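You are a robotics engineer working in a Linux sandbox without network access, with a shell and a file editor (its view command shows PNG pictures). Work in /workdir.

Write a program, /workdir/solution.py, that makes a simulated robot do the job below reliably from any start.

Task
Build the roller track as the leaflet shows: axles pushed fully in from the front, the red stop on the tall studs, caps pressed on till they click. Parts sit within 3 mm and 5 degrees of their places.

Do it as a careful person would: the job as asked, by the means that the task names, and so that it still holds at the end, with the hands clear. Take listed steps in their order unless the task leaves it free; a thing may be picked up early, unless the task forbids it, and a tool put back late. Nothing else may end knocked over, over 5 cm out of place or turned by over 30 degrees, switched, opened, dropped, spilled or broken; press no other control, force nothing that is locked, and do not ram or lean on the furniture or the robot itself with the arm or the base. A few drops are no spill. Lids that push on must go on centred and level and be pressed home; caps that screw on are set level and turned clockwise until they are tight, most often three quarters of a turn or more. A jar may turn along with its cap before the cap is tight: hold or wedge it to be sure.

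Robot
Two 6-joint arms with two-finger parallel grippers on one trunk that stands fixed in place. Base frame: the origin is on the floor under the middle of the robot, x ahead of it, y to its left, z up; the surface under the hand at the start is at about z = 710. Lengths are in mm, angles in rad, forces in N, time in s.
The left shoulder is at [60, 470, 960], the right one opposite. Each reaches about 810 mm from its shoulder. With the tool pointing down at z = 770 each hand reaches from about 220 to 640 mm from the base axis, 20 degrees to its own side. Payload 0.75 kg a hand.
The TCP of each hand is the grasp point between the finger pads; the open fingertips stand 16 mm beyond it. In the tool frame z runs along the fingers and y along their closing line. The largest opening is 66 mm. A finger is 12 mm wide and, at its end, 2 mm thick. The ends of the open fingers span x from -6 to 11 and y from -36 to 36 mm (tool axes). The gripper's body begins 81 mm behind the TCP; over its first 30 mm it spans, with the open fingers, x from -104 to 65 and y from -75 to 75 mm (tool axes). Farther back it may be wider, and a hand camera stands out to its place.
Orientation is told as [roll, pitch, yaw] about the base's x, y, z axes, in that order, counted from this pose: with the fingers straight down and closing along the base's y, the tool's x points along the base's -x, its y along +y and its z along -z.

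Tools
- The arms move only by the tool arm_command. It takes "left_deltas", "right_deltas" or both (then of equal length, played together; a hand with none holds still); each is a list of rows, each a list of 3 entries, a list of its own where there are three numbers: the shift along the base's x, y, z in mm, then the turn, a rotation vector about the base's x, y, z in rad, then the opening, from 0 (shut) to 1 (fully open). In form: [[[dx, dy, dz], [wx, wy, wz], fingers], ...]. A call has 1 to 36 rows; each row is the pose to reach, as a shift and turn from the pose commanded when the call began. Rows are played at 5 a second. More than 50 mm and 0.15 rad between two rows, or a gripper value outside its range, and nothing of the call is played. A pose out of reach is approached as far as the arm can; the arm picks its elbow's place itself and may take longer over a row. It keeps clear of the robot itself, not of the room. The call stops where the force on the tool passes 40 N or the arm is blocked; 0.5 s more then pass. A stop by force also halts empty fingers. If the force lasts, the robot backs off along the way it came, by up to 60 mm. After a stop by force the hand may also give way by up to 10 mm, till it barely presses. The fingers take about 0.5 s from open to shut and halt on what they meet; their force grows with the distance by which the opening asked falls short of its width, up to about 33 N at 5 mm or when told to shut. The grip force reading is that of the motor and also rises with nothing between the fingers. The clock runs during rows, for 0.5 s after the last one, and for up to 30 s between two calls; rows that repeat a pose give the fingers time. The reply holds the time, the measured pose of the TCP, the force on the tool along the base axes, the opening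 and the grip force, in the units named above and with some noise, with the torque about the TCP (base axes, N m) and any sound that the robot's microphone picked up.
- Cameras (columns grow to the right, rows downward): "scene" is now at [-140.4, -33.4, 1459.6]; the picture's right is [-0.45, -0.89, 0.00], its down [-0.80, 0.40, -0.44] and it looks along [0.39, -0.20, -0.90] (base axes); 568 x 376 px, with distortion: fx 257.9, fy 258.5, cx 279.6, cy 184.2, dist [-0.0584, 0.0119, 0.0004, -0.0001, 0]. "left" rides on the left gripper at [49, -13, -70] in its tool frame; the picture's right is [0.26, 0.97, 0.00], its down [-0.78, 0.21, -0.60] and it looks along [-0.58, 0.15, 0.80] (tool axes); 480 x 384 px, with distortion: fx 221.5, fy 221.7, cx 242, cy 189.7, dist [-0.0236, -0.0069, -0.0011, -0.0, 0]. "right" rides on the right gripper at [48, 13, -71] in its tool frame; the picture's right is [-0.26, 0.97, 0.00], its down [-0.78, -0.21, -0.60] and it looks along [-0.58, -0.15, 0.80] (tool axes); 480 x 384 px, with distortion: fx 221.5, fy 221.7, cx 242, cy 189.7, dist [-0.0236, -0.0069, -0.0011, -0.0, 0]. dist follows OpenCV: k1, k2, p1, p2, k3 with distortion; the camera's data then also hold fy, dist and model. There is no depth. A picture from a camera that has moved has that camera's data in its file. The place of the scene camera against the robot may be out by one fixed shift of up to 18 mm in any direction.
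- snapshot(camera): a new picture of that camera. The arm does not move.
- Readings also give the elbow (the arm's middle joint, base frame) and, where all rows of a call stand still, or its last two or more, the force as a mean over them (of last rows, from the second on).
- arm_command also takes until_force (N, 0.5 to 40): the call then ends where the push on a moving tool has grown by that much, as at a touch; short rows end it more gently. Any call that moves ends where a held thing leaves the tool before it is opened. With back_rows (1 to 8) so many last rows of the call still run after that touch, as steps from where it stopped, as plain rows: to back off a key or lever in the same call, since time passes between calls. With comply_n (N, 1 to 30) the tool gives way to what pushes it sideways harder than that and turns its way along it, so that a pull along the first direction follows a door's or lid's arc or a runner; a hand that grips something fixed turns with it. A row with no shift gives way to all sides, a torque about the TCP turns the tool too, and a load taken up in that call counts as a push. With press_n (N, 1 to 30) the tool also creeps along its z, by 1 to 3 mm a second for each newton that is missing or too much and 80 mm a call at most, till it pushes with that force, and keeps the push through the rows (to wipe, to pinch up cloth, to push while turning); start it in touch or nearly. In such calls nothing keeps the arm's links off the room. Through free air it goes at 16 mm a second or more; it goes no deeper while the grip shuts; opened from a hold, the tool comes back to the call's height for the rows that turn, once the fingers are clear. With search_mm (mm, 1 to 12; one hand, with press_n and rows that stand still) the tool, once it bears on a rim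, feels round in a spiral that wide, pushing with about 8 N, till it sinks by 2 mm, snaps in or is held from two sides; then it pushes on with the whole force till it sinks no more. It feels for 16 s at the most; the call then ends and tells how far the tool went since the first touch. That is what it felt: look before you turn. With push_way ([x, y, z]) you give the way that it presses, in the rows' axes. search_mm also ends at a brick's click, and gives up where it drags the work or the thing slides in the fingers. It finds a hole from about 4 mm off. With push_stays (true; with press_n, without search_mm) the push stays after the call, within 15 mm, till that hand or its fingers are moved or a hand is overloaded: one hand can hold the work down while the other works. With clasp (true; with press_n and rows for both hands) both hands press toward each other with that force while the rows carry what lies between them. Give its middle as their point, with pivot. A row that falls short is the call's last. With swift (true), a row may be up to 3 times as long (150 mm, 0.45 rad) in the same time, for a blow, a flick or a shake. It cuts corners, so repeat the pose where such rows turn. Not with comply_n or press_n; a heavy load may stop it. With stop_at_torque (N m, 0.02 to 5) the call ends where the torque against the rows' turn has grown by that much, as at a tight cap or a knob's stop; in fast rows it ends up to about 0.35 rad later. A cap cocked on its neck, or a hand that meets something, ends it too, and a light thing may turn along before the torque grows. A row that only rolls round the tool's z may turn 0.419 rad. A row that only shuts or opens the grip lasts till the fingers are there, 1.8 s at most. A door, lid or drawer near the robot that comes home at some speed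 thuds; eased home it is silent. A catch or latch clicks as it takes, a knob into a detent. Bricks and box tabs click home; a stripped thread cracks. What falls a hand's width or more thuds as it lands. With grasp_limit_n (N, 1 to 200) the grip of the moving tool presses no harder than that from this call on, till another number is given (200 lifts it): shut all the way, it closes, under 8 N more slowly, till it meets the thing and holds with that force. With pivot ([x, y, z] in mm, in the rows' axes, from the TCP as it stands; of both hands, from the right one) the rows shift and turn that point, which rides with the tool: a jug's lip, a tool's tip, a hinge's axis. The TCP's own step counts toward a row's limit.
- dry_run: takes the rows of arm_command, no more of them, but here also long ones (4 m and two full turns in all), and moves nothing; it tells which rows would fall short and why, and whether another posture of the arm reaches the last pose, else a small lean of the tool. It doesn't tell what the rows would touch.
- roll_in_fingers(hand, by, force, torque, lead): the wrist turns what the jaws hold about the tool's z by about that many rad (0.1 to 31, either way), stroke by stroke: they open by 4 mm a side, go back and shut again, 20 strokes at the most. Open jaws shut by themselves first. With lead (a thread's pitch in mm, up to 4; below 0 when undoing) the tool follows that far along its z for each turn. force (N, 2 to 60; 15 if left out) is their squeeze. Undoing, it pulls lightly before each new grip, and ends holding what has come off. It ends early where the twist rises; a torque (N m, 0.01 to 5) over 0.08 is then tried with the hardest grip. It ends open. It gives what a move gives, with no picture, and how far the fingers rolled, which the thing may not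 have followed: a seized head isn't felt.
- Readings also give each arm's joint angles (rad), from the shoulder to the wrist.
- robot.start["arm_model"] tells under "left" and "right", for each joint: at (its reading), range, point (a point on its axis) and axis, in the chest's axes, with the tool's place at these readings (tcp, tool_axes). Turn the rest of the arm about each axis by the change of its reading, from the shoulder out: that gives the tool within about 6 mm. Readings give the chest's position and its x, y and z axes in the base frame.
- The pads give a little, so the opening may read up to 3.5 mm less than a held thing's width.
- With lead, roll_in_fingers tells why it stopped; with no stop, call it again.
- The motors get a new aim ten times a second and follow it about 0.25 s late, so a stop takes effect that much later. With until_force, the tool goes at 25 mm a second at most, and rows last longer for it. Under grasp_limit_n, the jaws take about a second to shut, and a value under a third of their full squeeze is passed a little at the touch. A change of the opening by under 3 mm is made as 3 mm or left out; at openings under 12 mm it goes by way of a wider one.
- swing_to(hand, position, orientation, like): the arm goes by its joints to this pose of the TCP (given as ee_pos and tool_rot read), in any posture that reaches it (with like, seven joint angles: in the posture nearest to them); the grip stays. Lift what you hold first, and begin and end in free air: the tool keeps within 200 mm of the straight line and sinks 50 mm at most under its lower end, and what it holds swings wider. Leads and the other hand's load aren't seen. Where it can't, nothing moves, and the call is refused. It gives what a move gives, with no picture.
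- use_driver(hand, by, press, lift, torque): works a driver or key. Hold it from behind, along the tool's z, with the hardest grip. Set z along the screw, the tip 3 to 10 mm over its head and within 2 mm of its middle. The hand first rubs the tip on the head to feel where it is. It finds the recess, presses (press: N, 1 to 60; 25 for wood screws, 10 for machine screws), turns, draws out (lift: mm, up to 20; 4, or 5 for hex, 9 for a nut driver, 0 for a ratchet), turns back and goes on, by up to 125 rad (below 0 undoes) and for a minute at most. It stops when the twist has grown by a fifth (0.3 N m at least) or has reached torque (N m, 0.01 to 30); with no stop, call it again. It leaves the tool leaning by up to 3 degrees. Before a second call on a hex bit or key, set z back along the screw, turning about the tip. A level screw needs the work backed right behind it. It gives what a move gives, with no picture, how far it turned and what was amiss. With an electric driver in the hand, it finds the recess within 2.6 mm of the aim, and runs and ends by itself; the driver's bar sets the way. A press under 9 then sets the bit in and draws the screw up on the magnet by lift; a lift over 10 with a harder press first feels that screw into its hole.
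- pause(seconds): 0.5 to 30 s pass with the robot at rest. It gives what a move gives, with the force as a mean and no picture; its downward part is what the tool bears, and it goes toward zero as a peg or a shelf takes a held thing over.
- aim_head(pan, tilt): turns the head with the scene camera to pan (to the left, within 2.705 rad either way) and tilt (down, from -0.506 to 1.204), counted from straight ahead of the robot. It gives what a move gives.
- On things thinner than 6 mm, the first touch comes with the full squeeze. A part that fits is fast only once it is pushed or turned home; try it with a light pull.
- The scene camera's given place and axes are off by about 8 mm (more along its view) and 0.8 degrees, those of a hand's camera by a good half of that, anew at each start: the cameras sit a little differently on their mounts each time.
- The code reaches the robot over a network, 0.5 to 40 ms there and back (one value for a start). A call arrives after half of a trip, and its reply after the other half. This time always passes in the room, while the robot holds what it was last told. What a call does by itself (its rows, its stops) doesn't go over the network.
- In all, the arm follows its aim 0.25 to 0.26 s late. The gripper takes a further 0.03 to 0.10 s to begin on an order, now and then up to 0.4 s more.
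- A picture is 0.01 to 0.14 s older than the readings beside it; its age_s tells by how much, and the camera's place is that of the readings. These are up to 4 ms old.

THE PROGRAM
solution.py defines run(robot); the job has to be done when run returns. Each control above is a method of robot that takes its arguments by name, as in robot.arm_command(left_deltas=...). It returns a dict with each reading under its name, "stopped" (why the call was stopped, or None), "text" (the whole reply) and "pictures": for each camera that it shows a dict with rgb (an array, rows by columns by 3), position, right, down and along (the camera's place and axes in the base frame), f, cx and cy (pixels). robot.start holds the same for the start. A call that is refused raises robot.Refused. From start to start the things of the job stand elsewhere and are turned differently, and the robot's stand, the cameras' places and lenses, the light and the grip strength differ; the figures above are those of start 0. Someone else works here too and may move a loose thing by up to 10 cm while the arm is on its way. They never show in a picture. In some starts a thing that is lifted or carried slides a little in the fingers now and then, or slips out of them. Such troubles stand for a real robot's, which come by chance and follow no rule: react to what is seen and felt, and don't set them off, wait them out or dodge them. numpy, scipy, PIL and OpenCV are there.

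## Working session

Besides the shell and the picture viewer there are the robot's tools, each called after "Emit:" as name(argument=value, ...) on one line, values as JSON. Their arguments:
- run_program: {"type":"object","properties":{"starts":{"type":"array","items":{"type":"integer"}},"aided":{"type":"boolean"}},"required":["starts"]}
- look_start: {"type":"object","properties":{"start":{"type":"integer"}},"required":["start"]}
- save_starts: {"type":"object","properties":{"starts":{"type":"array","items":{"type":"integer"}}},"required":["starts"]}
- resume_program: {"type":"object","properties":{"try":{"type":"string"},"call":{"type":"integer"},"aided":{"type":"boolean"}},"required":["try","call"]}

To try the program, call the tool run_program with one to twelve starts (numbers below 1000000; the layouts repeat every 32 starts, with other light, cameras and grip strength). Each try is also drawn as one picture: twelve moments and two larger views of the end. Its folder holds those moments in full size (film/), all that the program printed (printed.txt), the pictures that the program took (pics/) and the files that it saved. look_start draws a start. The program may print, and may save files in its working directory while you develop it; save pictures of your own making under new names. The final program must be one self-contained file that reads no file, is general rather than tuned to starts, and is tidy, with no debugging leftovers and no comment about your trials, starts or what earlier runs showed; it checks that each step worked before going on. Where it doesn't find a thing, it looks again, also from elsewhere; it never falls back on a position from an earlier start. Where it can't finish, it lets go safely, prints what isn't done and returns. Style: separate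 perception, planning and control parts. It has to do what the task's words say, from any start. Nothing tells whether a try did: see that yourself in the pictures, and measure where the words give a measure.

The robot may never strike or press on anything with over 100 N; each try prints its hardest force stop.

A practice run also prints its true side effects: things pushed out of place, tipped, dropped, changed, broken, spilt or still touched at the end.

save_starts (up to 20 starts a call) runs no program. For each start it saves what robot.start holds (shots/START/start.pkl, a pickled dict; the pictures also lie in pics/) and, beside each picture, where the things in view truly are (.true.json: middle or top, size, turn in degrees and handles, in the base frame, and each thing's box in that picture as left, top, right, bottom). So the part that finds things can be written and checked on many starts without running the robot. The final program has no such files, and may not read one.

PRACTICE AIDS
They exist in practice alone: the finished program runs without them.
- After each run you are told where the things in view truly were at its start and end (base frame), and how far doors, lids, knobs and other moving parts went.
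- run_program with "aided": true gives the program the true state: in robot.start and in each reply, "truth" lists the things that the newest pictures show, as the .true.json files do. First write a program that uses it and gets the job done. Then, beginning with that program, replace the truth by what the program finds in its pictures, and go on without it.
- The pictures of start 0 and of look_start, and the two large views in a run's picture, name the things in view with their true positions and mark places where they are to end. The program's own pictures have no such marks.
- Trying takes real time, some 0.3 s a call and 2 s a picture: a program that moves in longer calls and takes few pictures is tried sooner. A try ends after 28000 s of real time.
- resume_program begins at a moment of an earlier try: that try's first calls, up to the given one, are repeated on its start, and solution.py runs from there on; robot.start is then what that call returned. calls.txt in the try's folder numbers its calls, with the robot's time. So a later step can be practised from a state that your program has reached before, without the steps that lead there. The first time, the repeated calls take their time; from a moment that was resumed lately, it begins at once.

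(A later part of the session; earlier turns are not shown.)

```bash
cd /workdir && cat src/h_space.py src/i_plan.py
```

```text
from g_scene import *

BODY_SKIN = np.vstack([solid.shell(4, 14) for solid in hand_solids() + [camera_solid()]])
FINGER_SKIN = np.vstack([solid.skin(spacing) for solid, spacing in zip(finger_solids(1), (4, 10))])
# The robot's own platform, in the base frame, with the distance that the arms keep from it.
PLATFORM = box((-300, 183), (-700, 700), (600, 848), "other")
ARM_MARGIN = 35
FULL_STRETCH = 603


def hand_skin(opening):
    finger = FINGER_SKIN + opening / 2 * Y
    return np.vstack([BODY_SKIN, finger, finger * (1, -1, 1)])


def forearm_skin(hand, q):
    elbow, wrist = apply(hand.stand, hand.chain.links(hand.true_angles(q))[0][1:3])
    return (np.linspace(elbow, wrist, 10)[:, None] + 38 * np.vstack([np.eye(3), -np.eye(3)])).reshape(-1, 3)


class Obstacles:
    """Solids to be kept clear of, each given with its pose and a margin."""

    def __init__(self, entries):
        self.entries = [(solid, inv(t), margin) for solid, t, margin in entries]
        self.low = np.array([apply(t, solid.corners).min(0) - margin for solid, t, margin in entries])
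        self.high = np.array([apply(t, solid.corners).max(0) + margin for solid, t, margin in entries])

    def clearance(self, points, enough):
        """The least distance of the points beyond the margins, if that is less than enough."""
        near = (self.low < points.max(0) + enough) & (self.high > points.min(0) - enough)
        for k in np.flatnonzero(near.all(1)):
            close = points[((points > self.low[k] - enough) & (points < self.high[k] + enough)).all(1)]
            if len(close):
                solid, to_solid, margin = self.entries[k]
                enough = min(enough, solid.clearance(apply(to_solid, close)).min() - margin)
                if enough < -2:
                    break
        return enough


def arm_entries(hand):
    entries = [(solid, body.world, ARM_MARGIN) for body in hand.bodies for solid in body.solids]
    return entries + [(Solid(forearm_skin(hand, hand.q), "other", False), np.eye(4), ARM_MARGIN)]


class Space:
    """Where one hand can go among the things of the scene, but for those ignored, and the given entries."""

    def __init__(self, scene, hand, entries=(), ignored=()):
        bodies = [scene.kit, scene.room] + [p for p in scene.parts if p not in ignored and p.parent is not hand]
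        tottery = [part for part in scene.loose(RAIL) if part.kind is not FLAT_RAIL]
        things = [(solid, body.world, 4 * (body in tottery)) for body in bodies for solid in body.solids
                  if solid.colour != "hole"]
        self.hand, self.whim = hand, scene.whim
        self.obstacles = Obstacles(things + [(PLATFORM, hand.stand, -12), *entries])

    def leeway(self, q):
        """How far the joints are from their limits, at the least."""
        return ((q[:, None] - self.hand.chain.limits) * (1, -1)).min()

    def posture(self, tool):
        """The posture for this pose, if it is clear of the joints' limits and of a straight elbow or wrist."""
        q = self.hand.posture(tool)
        if q is None or self.leeway(q) < 0 or self.stretch(q) > FULL_STRETCH or abs(q[3]) > 1.9 or abs(q[4]) < 0.15:
            return None
        return q

    def stretch(self, q):
        corners = self.hand.chain.links(q)[0]
        return norm(corners[2] - corners[0])

    def effort(self, q):
        """How awkward a posture is: stretched, leaning, twisted, near a limit, or with a nearly straight wrist."""
        tilt, stretch = np.arccos(np.clip(-self.hand.chain.links(q)[2][2, 2], -1, 1)), self.stretch(q)
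        terms = [(stretch - 480) / 40, (stretch - 585) / 3, tilt / (25 * DEG), abs(q[5]) / 2.5, (abs(q[5]) - 2.8) * 20,
                 (0.1 - self.leeway(q)) * 40, (0.4 - abs(q[4])) * 12]
        return (np.maximum(terms, 0) ** 2).sum()

    def berth(self, q, skin, enough):
        """How far the arm is from all obstacles in this posture, with skin as the points that go with the tool."""
        points = np.vstack([apply(self.hand.place(q), skin), forearm_skin(self.hand, q)])
        return self.obstacles.clearance(points, enough)

    def clearance(self, q, skin, enough=20):
        """The same for a posture to work in, which should also leave some room to the platform."""
        platform = PLATFORM.clearance(apply(self.hand.chain.pose(q), skin)).min()
        return self.berth(q, skin, enough if platform > 12 else min(enough, 1 + platform / 4))

    def withdrawn(self, q, up, back):
        """The posture with the tool higher, and nearer to the shoulder."""
        tool = self.hand.place(q)
        way = unit((apply(self.hand.stand, self.hand.chain.shoulder) - tool[:3, 3]) * (1, 1, 0))
        return self.posture(shifted(tool, up * Z + back * way))

    def between(self, a, b, mm, rad):
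        """Postures on the line from a to b, so close that the tool moves about so far from one to the next."""
        poses = [self.hand.chain.pose(q) for q in np.linspace(a, b, 5)]
        steps = np.abs([gap(t, before) for before, t in zip(poses, poses[1:])])
        count = 4 * max(np.linalg.norm(steps[:, :3], axis=1).max() / mm, np.linalg.norm(steps[:, 3:], axis=1).max() / rad)
        return list(np.linspace(a, b, int(count) + 2)[1:])

    def route(self, goal, skin, margin):
        """The corners of a clear way to the goal posture; None if there is none."""
        start = self.hand.q
        ends = [(q, self.hand.place(q)[:3, 3], self.berth(q, skin, margin) - 1.5) for q in (start, goal)]

        def clear(a, b):
            for q in self.between(a, b, 16, 0.1):
                at = self.hand.place(q)[:3, 3]
                needed = min([margin] + [least + 0.15 * norm(at - end) for _, end, least in ends])
                if self.berth(q, skin, margin) < needed:
                    return False
            return True

        lifts = [(0, 0), (30, 0), (60, 15), (100, 40), (60, 100), (150, 100), (60, -50), (220, 160)]
        firsts, lasts = ([self.withdrawn(q, *lift) if any(lift) else q for lift in lifts] for q in (start, goal))
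        firsts = [(k, q) for k, q in enumerate(firsts) if q is not None and (not k or clear(start, q))]
        lasts = [(k, q) for k, q in enumerate(lasts) if q is not None and (not k or clear(q, goal))]
        pairs = [(a, b) for (_, a), (_, b) in sorted(product(firsts, lasts), key=lambda p: p[0][0] ** 2 + p[1][0] ** 2)]
        for first, last in pairs:
            if clear(first, last):
                return [first, last, goal]
        for (first, last), lift in product(pairs[:9:2], ((70, 0), (50, -80), (140, 60))):
            middle = self.withdrawn((first + last) / 2, *lift)
            if middle is not None and clear(first, middle) and clear(middle, last):
                return [first, middle, last, goal]
        return None
from h_space import *

LEANS = either_way(15, 25, 35, 45) * DEG
# How much wider than a part the fingers are when they reach for it and when they let go of it.
REACH_PLAY, RELEASE_PLAY = 12, 7
# How far back a hand stands before it takes a part from the other one, and after it has given one.
STAND_OFF = 90
# How steeply a camera looks down, in degrees.
FROM_ABOVE, FROM_THE_SIDE, ANY_HEIGHT = (55, 70), (15, 28), (20, 35, 50, 70)


def tool_turn(kind, side, lean):
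    """How the tool is turned in a part's frame: closing across it, one way round or the other, and leaning along it."""
    return rot(kind.closing * lean) @ basis(np.cross(side * kind.closing, -Z), side * kind.closing)


def grips(kind, fine=False):
    """The poses, in a part's frame, in which the tool can hold it; the fine choice adds more, and higher ones."""
    twists, rises, leans = (0,), (0,), LEANS
    if fine and kind is CAP:
        twists, rises, leans = np.array([0, 7, 14]) * DEG, (0, 3), np.arange(-50, 51, 5) * DEG
    elif fine and kind.proper is STOP:
        rises = (0, 4, 7)
    for point, side, lean, twist, rise in product(kind.grips, (1,) if kind is CAP else (1, -1), leans, twists, rises):
        r = rot(Z * twist) @ tool_turn(kind, side, lean)
        yield pose(point + rise * Z - r @ (FINGER_X, 0, FINGER_END - kind.depth), r)


def spins(kind, t):
    """The poses that are the same as this one but for a turn about a round part's axis."""
    if kind.axis is None:
        return [t]
    if kind is CAP:
        return [t @ pose(r=rot(Z * angle)) for angle in np.arange(0, 360, 20) * DEG]
    level = basis(t[:3, 0], np.cross(Z, t[:3, 0]))
    return [pose(t[:3, 3], level @ rot(X * angle)) for angle in LEANS]


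def as_picked(kind, t, fine=False):
    """The poses in which a part lying at t may come to be in the fingers, each with a cost.

    The fingers can tip a bar, and with the fine choice also push it aside as they shut.
    """
    if kind.axis is not None:
        return [(spun, 0) for spun in spins(kind, t)]
    skews, shifts = ((0, 8, 14, 20), (0, 4)) if fine else ((0, 4, 8, 14), (0,))
    return [(t @ pose(sign * shift * X, rot(sign * skew * DEG * Y)), skew / 2.5 + shift)
            for sign, skew, shift in product((1, -1), skews, shifts) if sign > 0 or skew or shift]


def as_placed(kind, t):
    """The poses that do for a part that is to be at t."""
    return [(spun, 0) for end in kind.ends for spun in spins(kind, t @ end)]


def strain(kind, grip):
    """The cost of holding a bar off its middle."""
    return (apply(grip, (FINGER_X, 0, 8))[1] * (kind.solids[0].high - kind.solids[0].low).prod() / 2e6) ** 2


def sweep(q, other):
    """The cost of swinging a held part far round between two postures."""
    return 0 if other is None else 1.5 * (np.maximum(np.abs(q - other) - 1.3, 0) ** 2).sum()


def cheapest(space, options, grip, skin, shifts, bound=np.inf, other=None):
    """Of the (pose, cost) options for a part, the best for the arm at all the shifts; gives (cost, pose).

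    The part is carried from there to the other posture, or back, if one is given.
    """
    ranked, best = [], (bound, None)
    for t, cost in options:
        postures = list(takewhile(lambda q: q is not None, (space.posture(shifted(t @ grip, s)) for s in shifts)))
        if len(postures) == len(shifts):
            cost += space.whim() + max(map(space.effort, postures)) + sweep(postures[0], other)
            ranked.append((cost, t, postures))
    for cost, t, postures in sorted(ranked, key=lambda entry: entry[0]):
        if cost >= best[0]:
            break
        clearance = min(space.clearance(q, skin, 4) for q in postures)
        cost += (4 - clearance) ** 2 / 2 + 25 * max(1 - clearance, 0)
        if clearance > -2 and cost < best[0]:
            best = (cost, t)
    return best


# A narrow opening that a part meets so far before its seat, at these points, while it is held at the pivots.
Mouth = namedtuple("Mouth", "before points pivots", defaults=[[]])


class Seat:
    """Where a part belongs, the mouths that it passes, in their order, and the way that it comes.

    It is let go so far short of its home, and counts as set once it is within the slack of that.
    Where it binds in the hand within the glide of that, it is left to slide down by itself.
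    """

    def __init__(self, home, mouths=(), way=-Z, short=0, slack=3):
        self.home, self.mouths, self.way, self.short, self.slack = home, mouths, way, short, slack
        self.bore = home if way is X else None
        self.pose = shifted(home, -short * way)
        self.stroke = (mouths[0].before if mouths else 5) + 14
        self.glide = max(9, mouths[-1].before - 20) if mouths else 6

    def best(self, space, kind, grip, bound=np.inf, start=None):
        return cheapest(space, as_placed(kind, self.pose), grip, hand_skin(kind.width + RELEASE_PLAY),
                        [0 * self.way, -self.stroke * self.way], bound, start)

    def lag(self, part):
        """How far a part on its way into the seat is from where it is let go; infinite if it is elsewhere."""
        offsets = min((part.keys - apply(t, part.kind.keys) for t, _ in as_placed(part.kind, self.pose)), key=norm)
        lag, aside = lag_and_aside(offsets, self.way)
        return lag if aside < (6 if self.bore is None else 15) and -self.short - 6 < lag < self.stroke else np.inf


def lag_and_aside(offsets, way):
    """How far the offsets go against the way, and how far across it, at the most."""
    return (offsets @ -way).max(), np.linalg.norm(np.cross(offsets, way), axis=1).max()


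def rail_seat(x):
    tall, short = (x, -STUD_Y, 80), (x, STUD_Y, 60)
    return Seat(pose((x, 0, 33)), [Mouth(74.2, [tall, short]), Mouth(52.2, [short], [tall])])


def roller_seat(scene, y):
    x = np.mean([rail.world[0, 3] for rail in scene.built(RAIL)])
    return Seat(pose((x, y, 40.7)), [Mouth(28.3, [(-40, y, RAIL_TOP), (40, y, RAIL_TOP)])])


def axle_seat(scene, y):
    front = min(scene.built(RAIL), key=lambda rail: rail.world[0, 3]).world[:3, 3]
    near, far = (-STUD_X, y, AXLE_HEIGHT), (41, y, AXLE_HEIGHT)
    return Seat(pose((front[0] - 7 + 51.4, y + front[1], AXLE_HEIGHT)),
                [Mouth(104, [near]), Mouth(89, [near]), Mouth(8, [far], [near])], X, 11, 25)


def stop_seat():
    studs = [(x, -STUD_Y, 80) for x in (-STUD_X, STUD_X)]
    return Seat(pose((0, -STUD_Y, 65), rot(Z * np.pi / 2)), [Mouth(32.2, studs)])


def cap_seat(x, y):
    home = pose((x, y, (STOP_TOP if y < 0 else RAIL_TOP) + 8.5))
    return Seat(home, [Mouth(6.2, [home[:3, 3]])], short=4)


def spots(scene, kind):
    """The places where a part can be put down for a while."""
    if kind is ROLLER:
        seats = [Seat(t) for t in RUNNERS] + [roller_seat(scene, y) for y in SLOTS[3:]]
        return [seat for seat in seats if scene.vacant(kind, [seat.pose])]
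    if kind.proper is RAIL:
        poses = level_poses(list(product((-112, -160), (0, -45, 45), (0,))), [0])
    else:
        yaws = {STOP: (0, np.pi / 2), AXLE: (0, np.pi / 2, -np.pi / 2)}.get(kind.proper, (0,))
        places = [(-135, y, 0) for y in (0, 60, -60, 120, -120)]
        poses = level_poses(places + ([(100, -120, 0), (100, -175, 0)] if kind is CAP else []), yaws)
    return [Seat(t) for t in scene.vacant(kind, poses @ kind.rest)]


Transfer = namedtuple("Transfer", "cost hand picked grip")


def plan_pick(space, kind, lying, grip, bound, end=None, fine=False):
    """The cost of taking a part that lies at a pose with this grip, and the part's pose as it is taken."""
    closing = np.vstack([hand_skin(kind.width + REACH_PLAY), hand_skin(kind.width)])
    options = [(t, cost + strain(kind, grip)) for t, cost in as_picked(kind, lying, fine)]
    return cheapest(space, [option for option in options if option[1] < bound], grip, closing, [0 * Z, 25 * Z], bound, end)


def plan_transfer(scene, part, lying, seat, bound):
    """The best hand and grip to take a part that lies at a pose to a seat; with no hand if there is none."""
    best = Transfer(bound, None, None, None)
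    for hand in scene.hands[::-1]:
        space = Space(scene, hand, (), [part])
        for grip in grips(part.kind):
            cost, placed = seat.best(space, part.kind, grip, best.cost)
            if placed is not None:
                more, picked = plan_pick(space, part.kind, lying, grip, best.cost - cost, hand.posture(placed @ grip))
                if picked is not None:
                    best = Transfer(cost + more, hand, picked, grip)
    return best


def plan_fetch(scene, parts, seat):
    """The best way to bring one of the parts toward a seat: (part, transfer, the spot where it stops over or None)."""
    best, bound = None, 45
    for part in parts:
        if (direct := plan_transfer(scene, part, part.world, seat, bound)).hand:
            best, bound = (part, direct, None), direct.cost
    for spot in spots(scene, parts[0].kind) if bound > 16 else ():
        if norm((spot.pose - seat.pose)[:3, 3]) > 20:
            second = plan_transfer(scene, parts[0], spot.pose, seat, bound - 3)
            for part in parts if second.hand else ():
                if (first := plan_transfer(scene, part, part.world, spot, bound - 2 - second.cost)).hand:
                    best, bound = (part, first, spot), first.cost + second.cost + 1
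    return best


def best_picks(scene, parts, margin):
    """Each (part, space, transfer) that takes one of the parts, by any grip, within a margin of the best one."""
    picks, bound = [], 130
    for part, hand in product(parts, scene.hands):
        space = Space(scene, hand, (), [part])
        for grip in grips(part.kind, True):
            cost, picked = plan_pick(space, part.kind, part.world, grip, bound, fine=True)
            if picked is not None:
                picks.append((part, space, Transfer(cost, hand, picked, grip)))
                bound = min(bound, cost + margin)
    return sorted(picks, key=lambda pick: pick[2].cost)


def plan_rescue(scene, parts):
    """As plan_fetch, for parts that are hard to get at: by whatever grip takes one best, to any handy spot."""
    for part, space, transfer in best_picks(scene, parts, 15):
        start = transfer.hand.posture(transfer.picked @ transfer.grip)
        costs = [(spot.best(space, part.kind, transfer.grip, 45, start)[0], spot) for spot in spots(scene, part.kind)]
        cost, spot = min(costs, key=lambda entry: entry[0], default=(45, None))
        if cost < 45:
            return part, transfer, spot
    return None


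# A bar is held out at the air pose, and taken with a grip in the frame that the turn gives it.
HandOver = namedtuple("HandOver", "cost air turn grip")


def takings(scene, part, hand, seat):
    """The grips in which a hand may take over a toppled bar, with the cost of going on to the seat or to a spot."""
    kind, space, options = part.kind.righted, Space(scene, hand, (), [part]), []
    goals = [(seat, 0)] + [(spot, 12) for spot in spots(scene, kind)[:3]]
    for grip in grips(kind):
        cost = 0 if kind.righted else min(goal.best(space, kind, grip, 45)[0] + extra for goal, extra in goals)
        if cost < 45:
            options += [HandOver(cost + strain(kind, grip), None, end @ QUARTER_ROLL, grip) for end in part.kind.ends]
    return sorted(options, key=lambda option: option.cost)


def meetings(stand, left, right):
    """Poses before the robot for a bar that both tools hold, at these poses in its frame, each from its own side."""
    turn = basis(Y, -Z) @ basis(right[:3, 2] - left[:3, 2], right[:3, 2] + left[:3, 2]).T
    return [stand @ pose((x, 0, z), rot(Z * yaw * DEG) @ rot(-Y * pitch * DEG) @ turn)
            for x, z, pitch, yaw in product((370, 440), (900, 950), (0, 25, 50), (0, 25, -25))]


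def plan_hand_over(scene, part, giver, grip, options, bound=90):
    """The best of the options for the other hand to take a toppled bar out of this grip; None if none will do."""
    kind, taker, best = part.kind, scene.partner(giver), None
    fingers = [(solid, grip @ pose(side * (kind.width + RELEASE_PLAY) / 2 * Y), 0)
               for side in (-1, 1) for solid in finger_solids(side)]
    holding = Obstacles(fingers + [(solid, grip, 10) for solid in giver.solids])
    skins = np.vstack([hand_skin(kind.width), apply(inv(grip), kind.skin)]), hand_skin(WIDEST)
    reaching = np.vstack([hand_skin(kind.righted.width + REACH_PLAY), hand_skin(WIDEST) - 28 * Z])
    spaces, tried = [Space(scene, hand, (), [part]) for hand in (giver, taker)], 0
    for option in takewhile(lambda option: option.cost < bound and tried < 6, options):
        tool = option.turn @ option.grip
        if (room := holding.clearance(apply(tool, reaching), 10)) < 5:
            continue
        tried += 1
        for air in meetings(giver.stand, *((grip, tool) if giver.side == "left" else (tool, grip))):
            uses = [(space, space.posture(air @ t @ pose(-back * Z)), skin)
                    for space, t, skin in zip(spaces, (grip, tool), skins) for back in (0, STAND_OFF)]
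            if all(q is not None for _, q, _ in uses):
                cost = option.cost + (10 - room) + sum(space.effort(q) for space, q, _ in uses) / 4 + scene.whim()
                if cost < bound and all(space.clearance(q, skin, 25) >= 25 for space, q, skin in uses):
                    best, bound = option._replace(cost=cost, air=air), cost
    return best


def plan_righting(scene, parts, seat):
    """The best way to pick up one of these toppled bars for a hand-over, as (part, transfer); None if there is none."""
    best, bound, options = None, 200, {}
    for part, _, transfer in best_picks(scene, parts, 20)[:40]:
        if transfer.cost + 5 < bound:
            if (key := (part, transfer.hand)) not in options:
                options[key] = takings(scene, part, scene.partner(transfer.hand), seat)
            if plan := plan_hand_over(scene, part, transfer.hand, transfer.grip, options[key], bound - transfer.cost):
                best, bound = (part, transfer), transfer.cost + plan.cost
    return best


def can_be_taken(scene, part, entries):
    """Whether a hand could well take a part once the other loose ones are gone and these things are in the way."""
    spaces = [Space(scene, hand, entries, [other for other in scene.parts if not other.built]) for hand in scene.hands]
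    return any(plan_pick(space, part.kind, part.world, grip, 24)[1] is not None
               for space, grip in product(spaces, grips(part.kind)))


def plan_press(scene, part, home, point, way, stroke):
    """The best hand, and its pose at the end, for shut fingertips to push a point of a part along the way home.

    The point and the way are in the part's frame.
    """
    best, shifts = (np.inf, None, None), np.linspace(0, -stroke * home[:3, :3] @ way, 3)
    for hand, side, lean in product(scene.hands, (1, -1), LEANS):
        r = tool_turn(part.kind, side, lean)
        if r[:, 2] @ way > 0.25:
            corner = (FINGER_X + np.clip(25 * r[:, 0] @ way, -4.9, 4.9), 0, FINGER_END)
            grip = pose(point - r @ corner, r)
            cost, t = cheapest(Space(scene, hand, (), [part]), as_picked(part.kind, home), grip, hand_skin(0), shifts,
                               best[0])
            if t is not None:
                best = (cost, hand, t @ grip)
    return best[1:]


def views(space, target, distances, elevations, across=0 * X):
    """Each (cost, posture) in which the hand's camera has the target just clear of its fingertips, the best first.

    It is to look across the given direction rather than along it.
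    """
    hand, found = space.hand, []
    sight = hand.camera.local[:3, :3] @ unit((0, -0.2, 1))
    for azimuth, elevation, roll in product(np.arange(0, 360, 22.5) * DEG, np.array(elevations) * DEG, (0, -0.7, 0.7)):
        way = rot(Z * azimuth) @ rot(Y * elevation) @ X
        r = rot(way * roll) @ basis(way, np.cross(Z, way)) @ basis(sight, Y).T
        for distance in distances:
            q = space.posture(pose(target - distance * way - r @ hand.camera.local[:3, 3], r))
            if q is not None:
                found.append((distance / 25 + space.effort(q) / 4 + 20 * (way @ across) ** 2, q))
    return sorted(found, key=lambda entry: entry[0])


def plan_showing(space, other, part, t):
    """The posture that holds a part at a pose, but shifted along y till the other hand's camera can come close."""
    shoulder, skin = apply(other.stand, other.chain.shoulder), hand_skin(part.kind.width)
    skin, tool, best = np.vstack([skin, apply(part.local, part.kind.skin)]), t @ inv(part.local), None
    for shift in np.outer(np.arange(0, 240, 20), Y * np.sign(shoulder[1])):
        tip, q = apply(t, part.kind.keys[0]) + shift, space.posture(shifted(tool, shift))
        if q is not None and abs(tip[1]) < 130 and sweep(q, best) < 1 and space.clearance(q, skin, 4) > 1:
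            best = q
            if norm((tip - shoulder)[:2]) < 660:
                break
    return best


def plan_view(scene, space, part, others, elevations, count=14):
    """The postures from which a free hand's camera, with those of the others, tells most of a part's keys."""
    hand, keys, skin = space.hand, part.keys, hand_skin(WIDEST)
    now, opening, chosen = hand.q, hand.opening, []
    stay = [(0, now)] if elevations is ANY_HEIGHT else []
    for _, q in stay + views(space, keys[0], (150, 190, 240, 300, 380, 480), elevations):
        eye = apply(hand.place(q), hand.camera.local[:3, 3])
        if all(norm(eye - other) > 70 for other, _ in chosen) and space.clearance(q, skin, 18) >= (18 if chosen else 12):
            chosen.append((eye, q))
            if len(chosen) == count:
                break
    doubts = []
    for _, q in chosen:
        hand.set(q, WIDEST)
        doubts.append(scene.doubt(part, [hand, *others]) * (0.8 if q is now else 1) * (1 + scene.whim() / 10))
    hand.set(now, opening)
    return [chosen[k][1] for k in np.argsort(doubts)]
```

```bash
cd /workdir && cat src/l_job.py
```

```text
from k_robot import *

ATTEMPTS = 8


class Job(Worker):
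    """Builds the track in the leaflet's order."""

    def __init__(self, robot):
        super().__init__(robot)
        self.clicks_before = {}

    @property
    def clicks(self):
        return sum(arm.clicks for arm in self.arms)

    @property
    def carrier(self):
        return next((arm for arm in self.arms if self.scene.load(arm.hand)), None)

    def misfit(self, part, goal, way):
        offsets = part.keys - apply(goal, part.kind.keys)
        print("keys", offsets.ravel())  # dev
        return lag_and_aside(offsets, way)

    def approach(self, arm, seat):
        """Brings the held part before a seat, under the other hand's eye; gives the pose that it is to end in."""
        part = self.scene.load(arm.hand)
        for count in range(4):
            grip = inv(part.local)
            cost, goal = seat.best(Space(self.scene, arm.hand), part.kind, grip, start=arm.hand.q)
            print("approach", round(cost, 1))  # dev
            if goal is None:
                return None
            before = shifted(goal, -seat.stroke * seat.way)
            if part.kind is AXLE and seat.mouths and count == 0:
                part.firm = False
                self.examine(arm, before)
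                continue
            self.make_room(arm, [goal @ grip, before @ grip])
            self.travel(arm, arm.hand.posture(before @ grip))
            self.watch(arm, goal)
            self.look_at_load(arm, self.scene.hands, (8, 5, 3, 2), 1.5)
            if np.abs(apply(grip @ part.local, part.kind.keys) - part.kind.keys).max() < 5:
                break
        return goal

    def carry(self, arm, target, way, inside):
        """Moves the held part to a pose, in free air or inside a seat, and looks; gives its misfit."""
        part = self.scene.load(arm.hand)
        arm.move(target @ inv(part.local), 8 if inside else 6, not inside)
        self.look_at_load(arm, self.scene.hands)
        return self.misfit(part, target, way)

    def enter(self, arm, seat, goal, mouth, blocks):
        """Lines the held part up with a mouth and feels it in, more widely after each block; tells if it went in."""
        part, way, inside = self.scene.load(arm.hand), seat.way, mouth is not seat.mouths[0]
        if not inside:
            goal = shifted(goal, np.cross(way, self.scene.random.normal(0, 0.4 * min(blocks, 3), 3)))
            if seat.bore is not None:
                goal = shifted(goal, (0, -2.3, 2.3)[blocks % 3] * arm.hand.local[:3, 1])
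            for before in (7, 3, 3, 3, 3):
                lag, aside = self.carry(arm, shifted(goal, -(mouth.before + before) * way), way, False)
                if before < 4 and aside < 1.6 and abs(lag) < 2:
                    break
        else:
            self.advance(arm, seat, goal, mouth.before + 3)
        target = shifted(goal, -(mouth.before - 6.5) * way)
        arm.feel(target @ inv(part.local), way, mouth, 1.7 + 0.5 * min(blocks, 3))
        self.look_at_load(arm, self.scene.hands, sliding=1)
        return self.misfit(part, target, way)[0] < 2.8

    def advance(self, arm, seat, goal, end):
        """Slides the held part, in growing steps, till so far before the goal or a stall; gives the way that is left."""
        part, way = self.scene.load(arm.hand), seat.way
        left = self.misfit(part, goal, way)[0] - end
        for step in (8, 16, 40, 40, 40):
            if abs(left) < 2:
                break
            wanted = left - np.clip(left, -step, step)
            left = wanted + self.carry(arm, shifted(goal, -(end + wanted) * way), way, True)[0]
            if abs(left - wanted) > 4.5 or wanted == 0 and step > 8 and left < 3:
                break
        return left

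    def thread(self, arm, seat, goal):
        """Takes the held part from before a seat through its mouths and to the goal."""
        part, ends = self.scene.load(arm.hand), [mouth.before + 3 for mouth in seat.mouths[1:]] + [0]
        for mouth, end in zip(seat.mouths, ends):
            for blocks in range(4):
                if self.enter(arm, seat, goal, mouth, blocks):
                    if self.advance(arm, seat, goal, end) < (5 if end else seat.glide):
                        break
                print("BLOCKED", part.kind.name, mouth.before, blocks, arm.force)  # dev
                self.scene.jolt(0.5)
                part.firm = False
            else:
                raise Trouble(f"the {part.kind.name} would not go in")
        if not seat.mouths and self.advance(arm, seat, goal, 0) > seat.glide:
            raise Trouble(f"the {part.kind.name} would not go down")

    def withdraw(self, arm, seat, goal):
        """Takes the held part back out of a seat; if it is stuck there, lets go of it."""
        try:
            self.look_at_load(arm, self.scene.hands, (8, 5, 3, 2), 1.5)
            stuck = self.advance(arm, seat, goal, seat.stroke) < -16
        except Trouble:
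            stuck = seat.lag(self.scene.load(arm.hand)) < seat.stroke - 16 if self.carrier else False
        if stuck:
            self.release(arm, 0, seat.bore)

    def insert(self, arm, seat, goal):
        """Sets the held part into the seat before it, and lets go."""
        try:
            self.thread(arm, seat, goal)
        except Trouble:
            if self.carrier:
                self.withdraw(arm, seat, goal)
            raise
        self.release(arm, max((self.scene.load(arm.hand).world - goal)[2, 3], 0) * -seat.way[2], seat.bore)

    def put_down(self, arm, wanted=None):
        """Sets the held part down: on the wanted spot, else on the handiest one, else where it came from."""
        part, space = self.scene.load(arm.hand), Space(self.scene, arm.hand)
        handiest = sorted(spots(self.scene, part.kind), key=lambda spot: spot.best(space, part.kind, inv(part.local))[0])
        for spot in filter(None, [wanted, *handiest, part.origin is not None and Seat(part.origin)]):
            if (goal := self.approach(arm, spot)) is not None:
                self.insert(arm, spot, goal)
                return
        raise Trouble(f"there is no place to put the {part.kind.name} down")

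    def fetch(self, kind, seat):
        """Gets a part into a hand that can take it to the seat; one that is in the seat's way comes first."""
        for _ in range(4):
            if not self.scene.loose(kind):
                raise Trouble(f"one {kind.name} can't be found")
            if plan := plan_righting(self.scene, [part for part in self.scene.loose(kind) if part.kind.righted], seat):
                return self.pick(*plan, 25 * Z)
            if not (parts := [part for part in self.scene.loose(kind) if part.kind is kind]):
                break
            nearest = min(parts, key=lambda part: (seat.lag(part), norm((part.world - seat.pose)[:3, 3])))
            lag = seat.lag(nearest)
            in_the_way = lag < np.inf or norm((nearest.world - seat.pose)[:3, 3]) < 45
            parts = [nearest] if in_the_way else parts
            if (plan := plan_fetch(self.scene, parts, seat) or plan_rescue(self.scene, parts)) is None:
                break
            part, transfer, spot = plan
            print("fetch", round(transfer.cost, 1), transfer.hand.side, part.world[:3, 3], spot and spot.pose[:3, 3])  # dev
            arm = self.pick(part, transfer, 25 * Z if lag == np.inf else (lag - seat.stroke) * seat.way)
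            if spot is None:
                return arm
            self.put_down(arm, spot)
        raise Trouble(f"no {kind.name} can be brought to its place")

    def seated(self, kind, seat):
        """The part that sits in this seat, if there is one."""
        for part in self.scene.parts:
            if part.kind is kind and part.parent is None and seat.lag(part) < seat.slack:
                part.built = True
                return part
        return None

    def place(self, kind, seat):
        """Puts a part into a seat, unless one is there; gives that part."""
        if self.carrier is None:
            self.search(kind)
            if part := self.seated(kind, seat):
                return part
        arm = self.carrier or self.fetch(kind, seat)
        part = self.scene.load(arm.hand)
        while part.kind is not kind and (taker := self.hand_over(arm, seat)):
            arm = taker
        if part.kind is not kind or (goal := self.approach(arm, seat)) is None:
            self.put_down(arm)
            raise Trouble(f"the {kind.name} needs another grip")
        self.insert(arm, seat, goal)
        print("placed", kind.name, "%d/%.2f" % self.scene.fit.support([part]), np.round(self.misfit(part, goal, seat.way), 1))  # dev
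        if self.scene.missed(part) or seat.lag(part) > seat.slack:
            self.verify(part)
        if not self.seated(kind, seat):
            raise Trouble(f"the {kind.name} did not stay in its place")
        return part

    def poise(self, part, seat, point):
        """Sets shut fingertips before a point of a part; gives the arm, and the tool's pose once the part is home."""
        lag, way = max(seat.lag(part) + seat.short, 0), seat.way
        hand, tool = plan_press(self.scene, part, seat.home, point, way, lag + 14)
        if hand is None:
            raise Trouble(f"no hand can press on the {part.kind.name}")
        arm, start = self.arm_of(hand), shifted(tool, -way * (lag + 14))
        arm.grip(0)
        self.make_room(arm, [tool, start])
        self.travel(arm, hand.posture(start))
        self.scene.look(self.scene.hands, (8, 5, 3, 2))
        for _ in range(3):
            arm.move(shifted(tool, -way * (lag + 5)), 6)
            self.scene.look(self.scene.hands)
            if norm(np.cross((hand.local - tool)[:3, 3], way)) < 2:
                break
        return arm, tool

    def bring_forward(self):
        """Moves the caps that the rails would shut in to the front of the board, as far as that can be done."""
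        if self.carrier:
            self.put_down(self.carrier)
        self.search(CAP)
        rails = [(RAIL.solids[0], rail_seat(x).home, 0) for x in (-STUD_X, STUD_X)]
        for cap in self.scene.loose(CAP):
            if not can_be_taken(self.scene, cap, rails) and (plan := plan_rescue(self.scene, [cap])):
                _, transfer, spot = plan
                print("forward", cap.world[:3, 3], round(transfer.cost, 1), transfer.hand.side, spot.pose[:3, 3])  # dev
                self.put_down(self.pick(cap, transfer, 25 * Z), spot)

    def rail(self, x):
        self.place(RAIL, rail_seat(x))

    def roller(self, y):
        self.place(ROLLER, roller_seat(self.scene, y))

    def axle(self, y):
        seat = axle_seat(self.scene, y)
        part = self.place(AXLE, seat)
        arm, tool = self.poise(part, seat, np.array([-63.5, 0, -5]))
        for beyond in (-1, 1.5):
            arm.move(shifted(tool, beyond * X), 4, False)
            print("pushed", gap(arm.hand.local, tool)[:3], arm.force)  # dev
        if (tool - arm.hand.local)[0, 3] > 4:
            arm.bear(tool, X, 15)
        lag = (tool - arm.hand.local)[0, 3]
        arm.move(shifted(arm.hand.local, -15 * X), 8, False)
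        self.back_off(arm)
        part.local, part.cov = shifted(seat.home, -max(lag - 3, 0) * X), spread((2, 0.5, 0.5), 0.3)
        self.scene.look(self.scene.hands)
        print("home", "%d/%.2f" % self.scene.fit.support([part]), gap(part.world, seat.home)[:3])  # dev
        if not self.scene.seen(part) or seat.lag(part) + seat.short > 2:
            self.verify(part)
        if not self.seated(AXLE, seat) or seat.lag(part) + seat.short > 2:
            if seat.lag(part) > 3:
                part.built = False
                self.fetch(AXLE, seat)
            raise Trouble("the axle would not go all the way in")

    def stop(self):
        self.place(STOP, stop_seat())

    def cap(self, x, y):
        seat, before = cap_seat(x, y), self.clicks_before.setdefault((x, y), self.clicks)
        part = self.place(CAP, seat)
        if self.clicks == before:
            arm, tool = self.poise(part, seat, 8.5 * Z)
            arm.move(shifted(tool, Z), 4, False)
            arm.bear(tool, -Z, 35)
            arm.move(shifted(arm.hand.local, 22 * Z), 8, False)
            part.local, part.cov = seat.home, spread(1, 1)
        if self.clicks == before:
            self.verify(part)
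            raise Trouble("the cap did not click")

    def inspect(self):
        """Looks the track over from the front, and pushes home any axle that stands out."""
        for part in self.scene.built(AXLE):
            part.cov = part.cov + spread((1.5, 0.2, 0.2), 0.1)
        for y in SLOTS[1::3]:
            self.view((-55, y, AXLE_HEIGHT), (170, 210, 260))
        for y in SLOTS:
            seat = axle_seat(self.scene, y)
            print("final", np.round(min(seat.lag(part) for part in self.scene.built(AXLE)) + seat.short, 1))  # dev
            if min(seat.lag(part) for part in self.scene.built(AXLE)) + seat.short > 2:
                self.axle(y)

    def retire(self):
        """Lets go of whatever is held, and takes both arms to their rests."""
        if self.carrier:
            (self.put_down if self.scene.setbacks < 3 else self.let_down)(self.carrier)
        for arm in self.arms:
            self.back_off(arm)
        for arm in self.arms:
            self.travel(arm, self.rest_posture(arm))

    def persist(self, step, *arguments):
        """Does a step; after a trouble, gets the hands clear and takes it up again. Gives the last trouble, if it fails."""
        for self.scene.setbacks in range(ATTEMPTS):
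            try:
                for arm in self.arms if self.scene.setbacks else ():
                    self.back_off(arm)
                step(*arguments)
                return None
            except (Trouble, self.robot.Refused, np.linalg.LinAlgError) as trouble:
                print("TROUBLE", self.scene.setbacks, trouble)  # dev
                reason = str(trouble)
        return reason

    def stages(self):
        """Each stage as (its name, the kind of part that it adds, its step, the arguments of each of its turns)."""
        return [("finding the parts", None, self.survey, [()]),
                ("bringing the caps within reach", None, self.bring_forward, [()]),
                ("the rails", RAIL, self.rail, [(STUD_X,), (-STUD_X,)]),
                ("the rollers", ROLLER, self.roller, [(y,) for y in SLOTS]),
                ("the axles", AXLE, self.axle, [(y,) for y in SLOTS]),
                ("the stop", STOP, self.stop, [()]),
                ("the caps", CAP, self.cap, [(x, y) for y in (-STUD_Y, STUD_Y) for x in (STUD_X, -STUD_X)]),
                ("the last check", None, self.inspect, [()])]

    def build(self):
        """Goes through the stages for as long as each part gets to its seat; gives what isn't done."""
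        undone, stages = [], self.stages()
        for number, (name, kind, step, turns) in enumerate(stages):
            for count, arguments in enumerate(turns):
                if reason := self.persist(step, *arguments):
                    undone.append(f"{name} ({reason})")
                    if number == 0 or kind and len(self.scene.built(kind)) <= count:
                        return undone + [stage[0] for stage in stages[number + 1:]]
        return undone


def run(robot):
    job = Job(robot)
    undone = job.build()
    if reason := job.persist(job.retire):
        undone.append(f"clearing the hands ({reason})")
    print("Not done: " + "; ".join(undone) if undone else "The roller track is built.")
```

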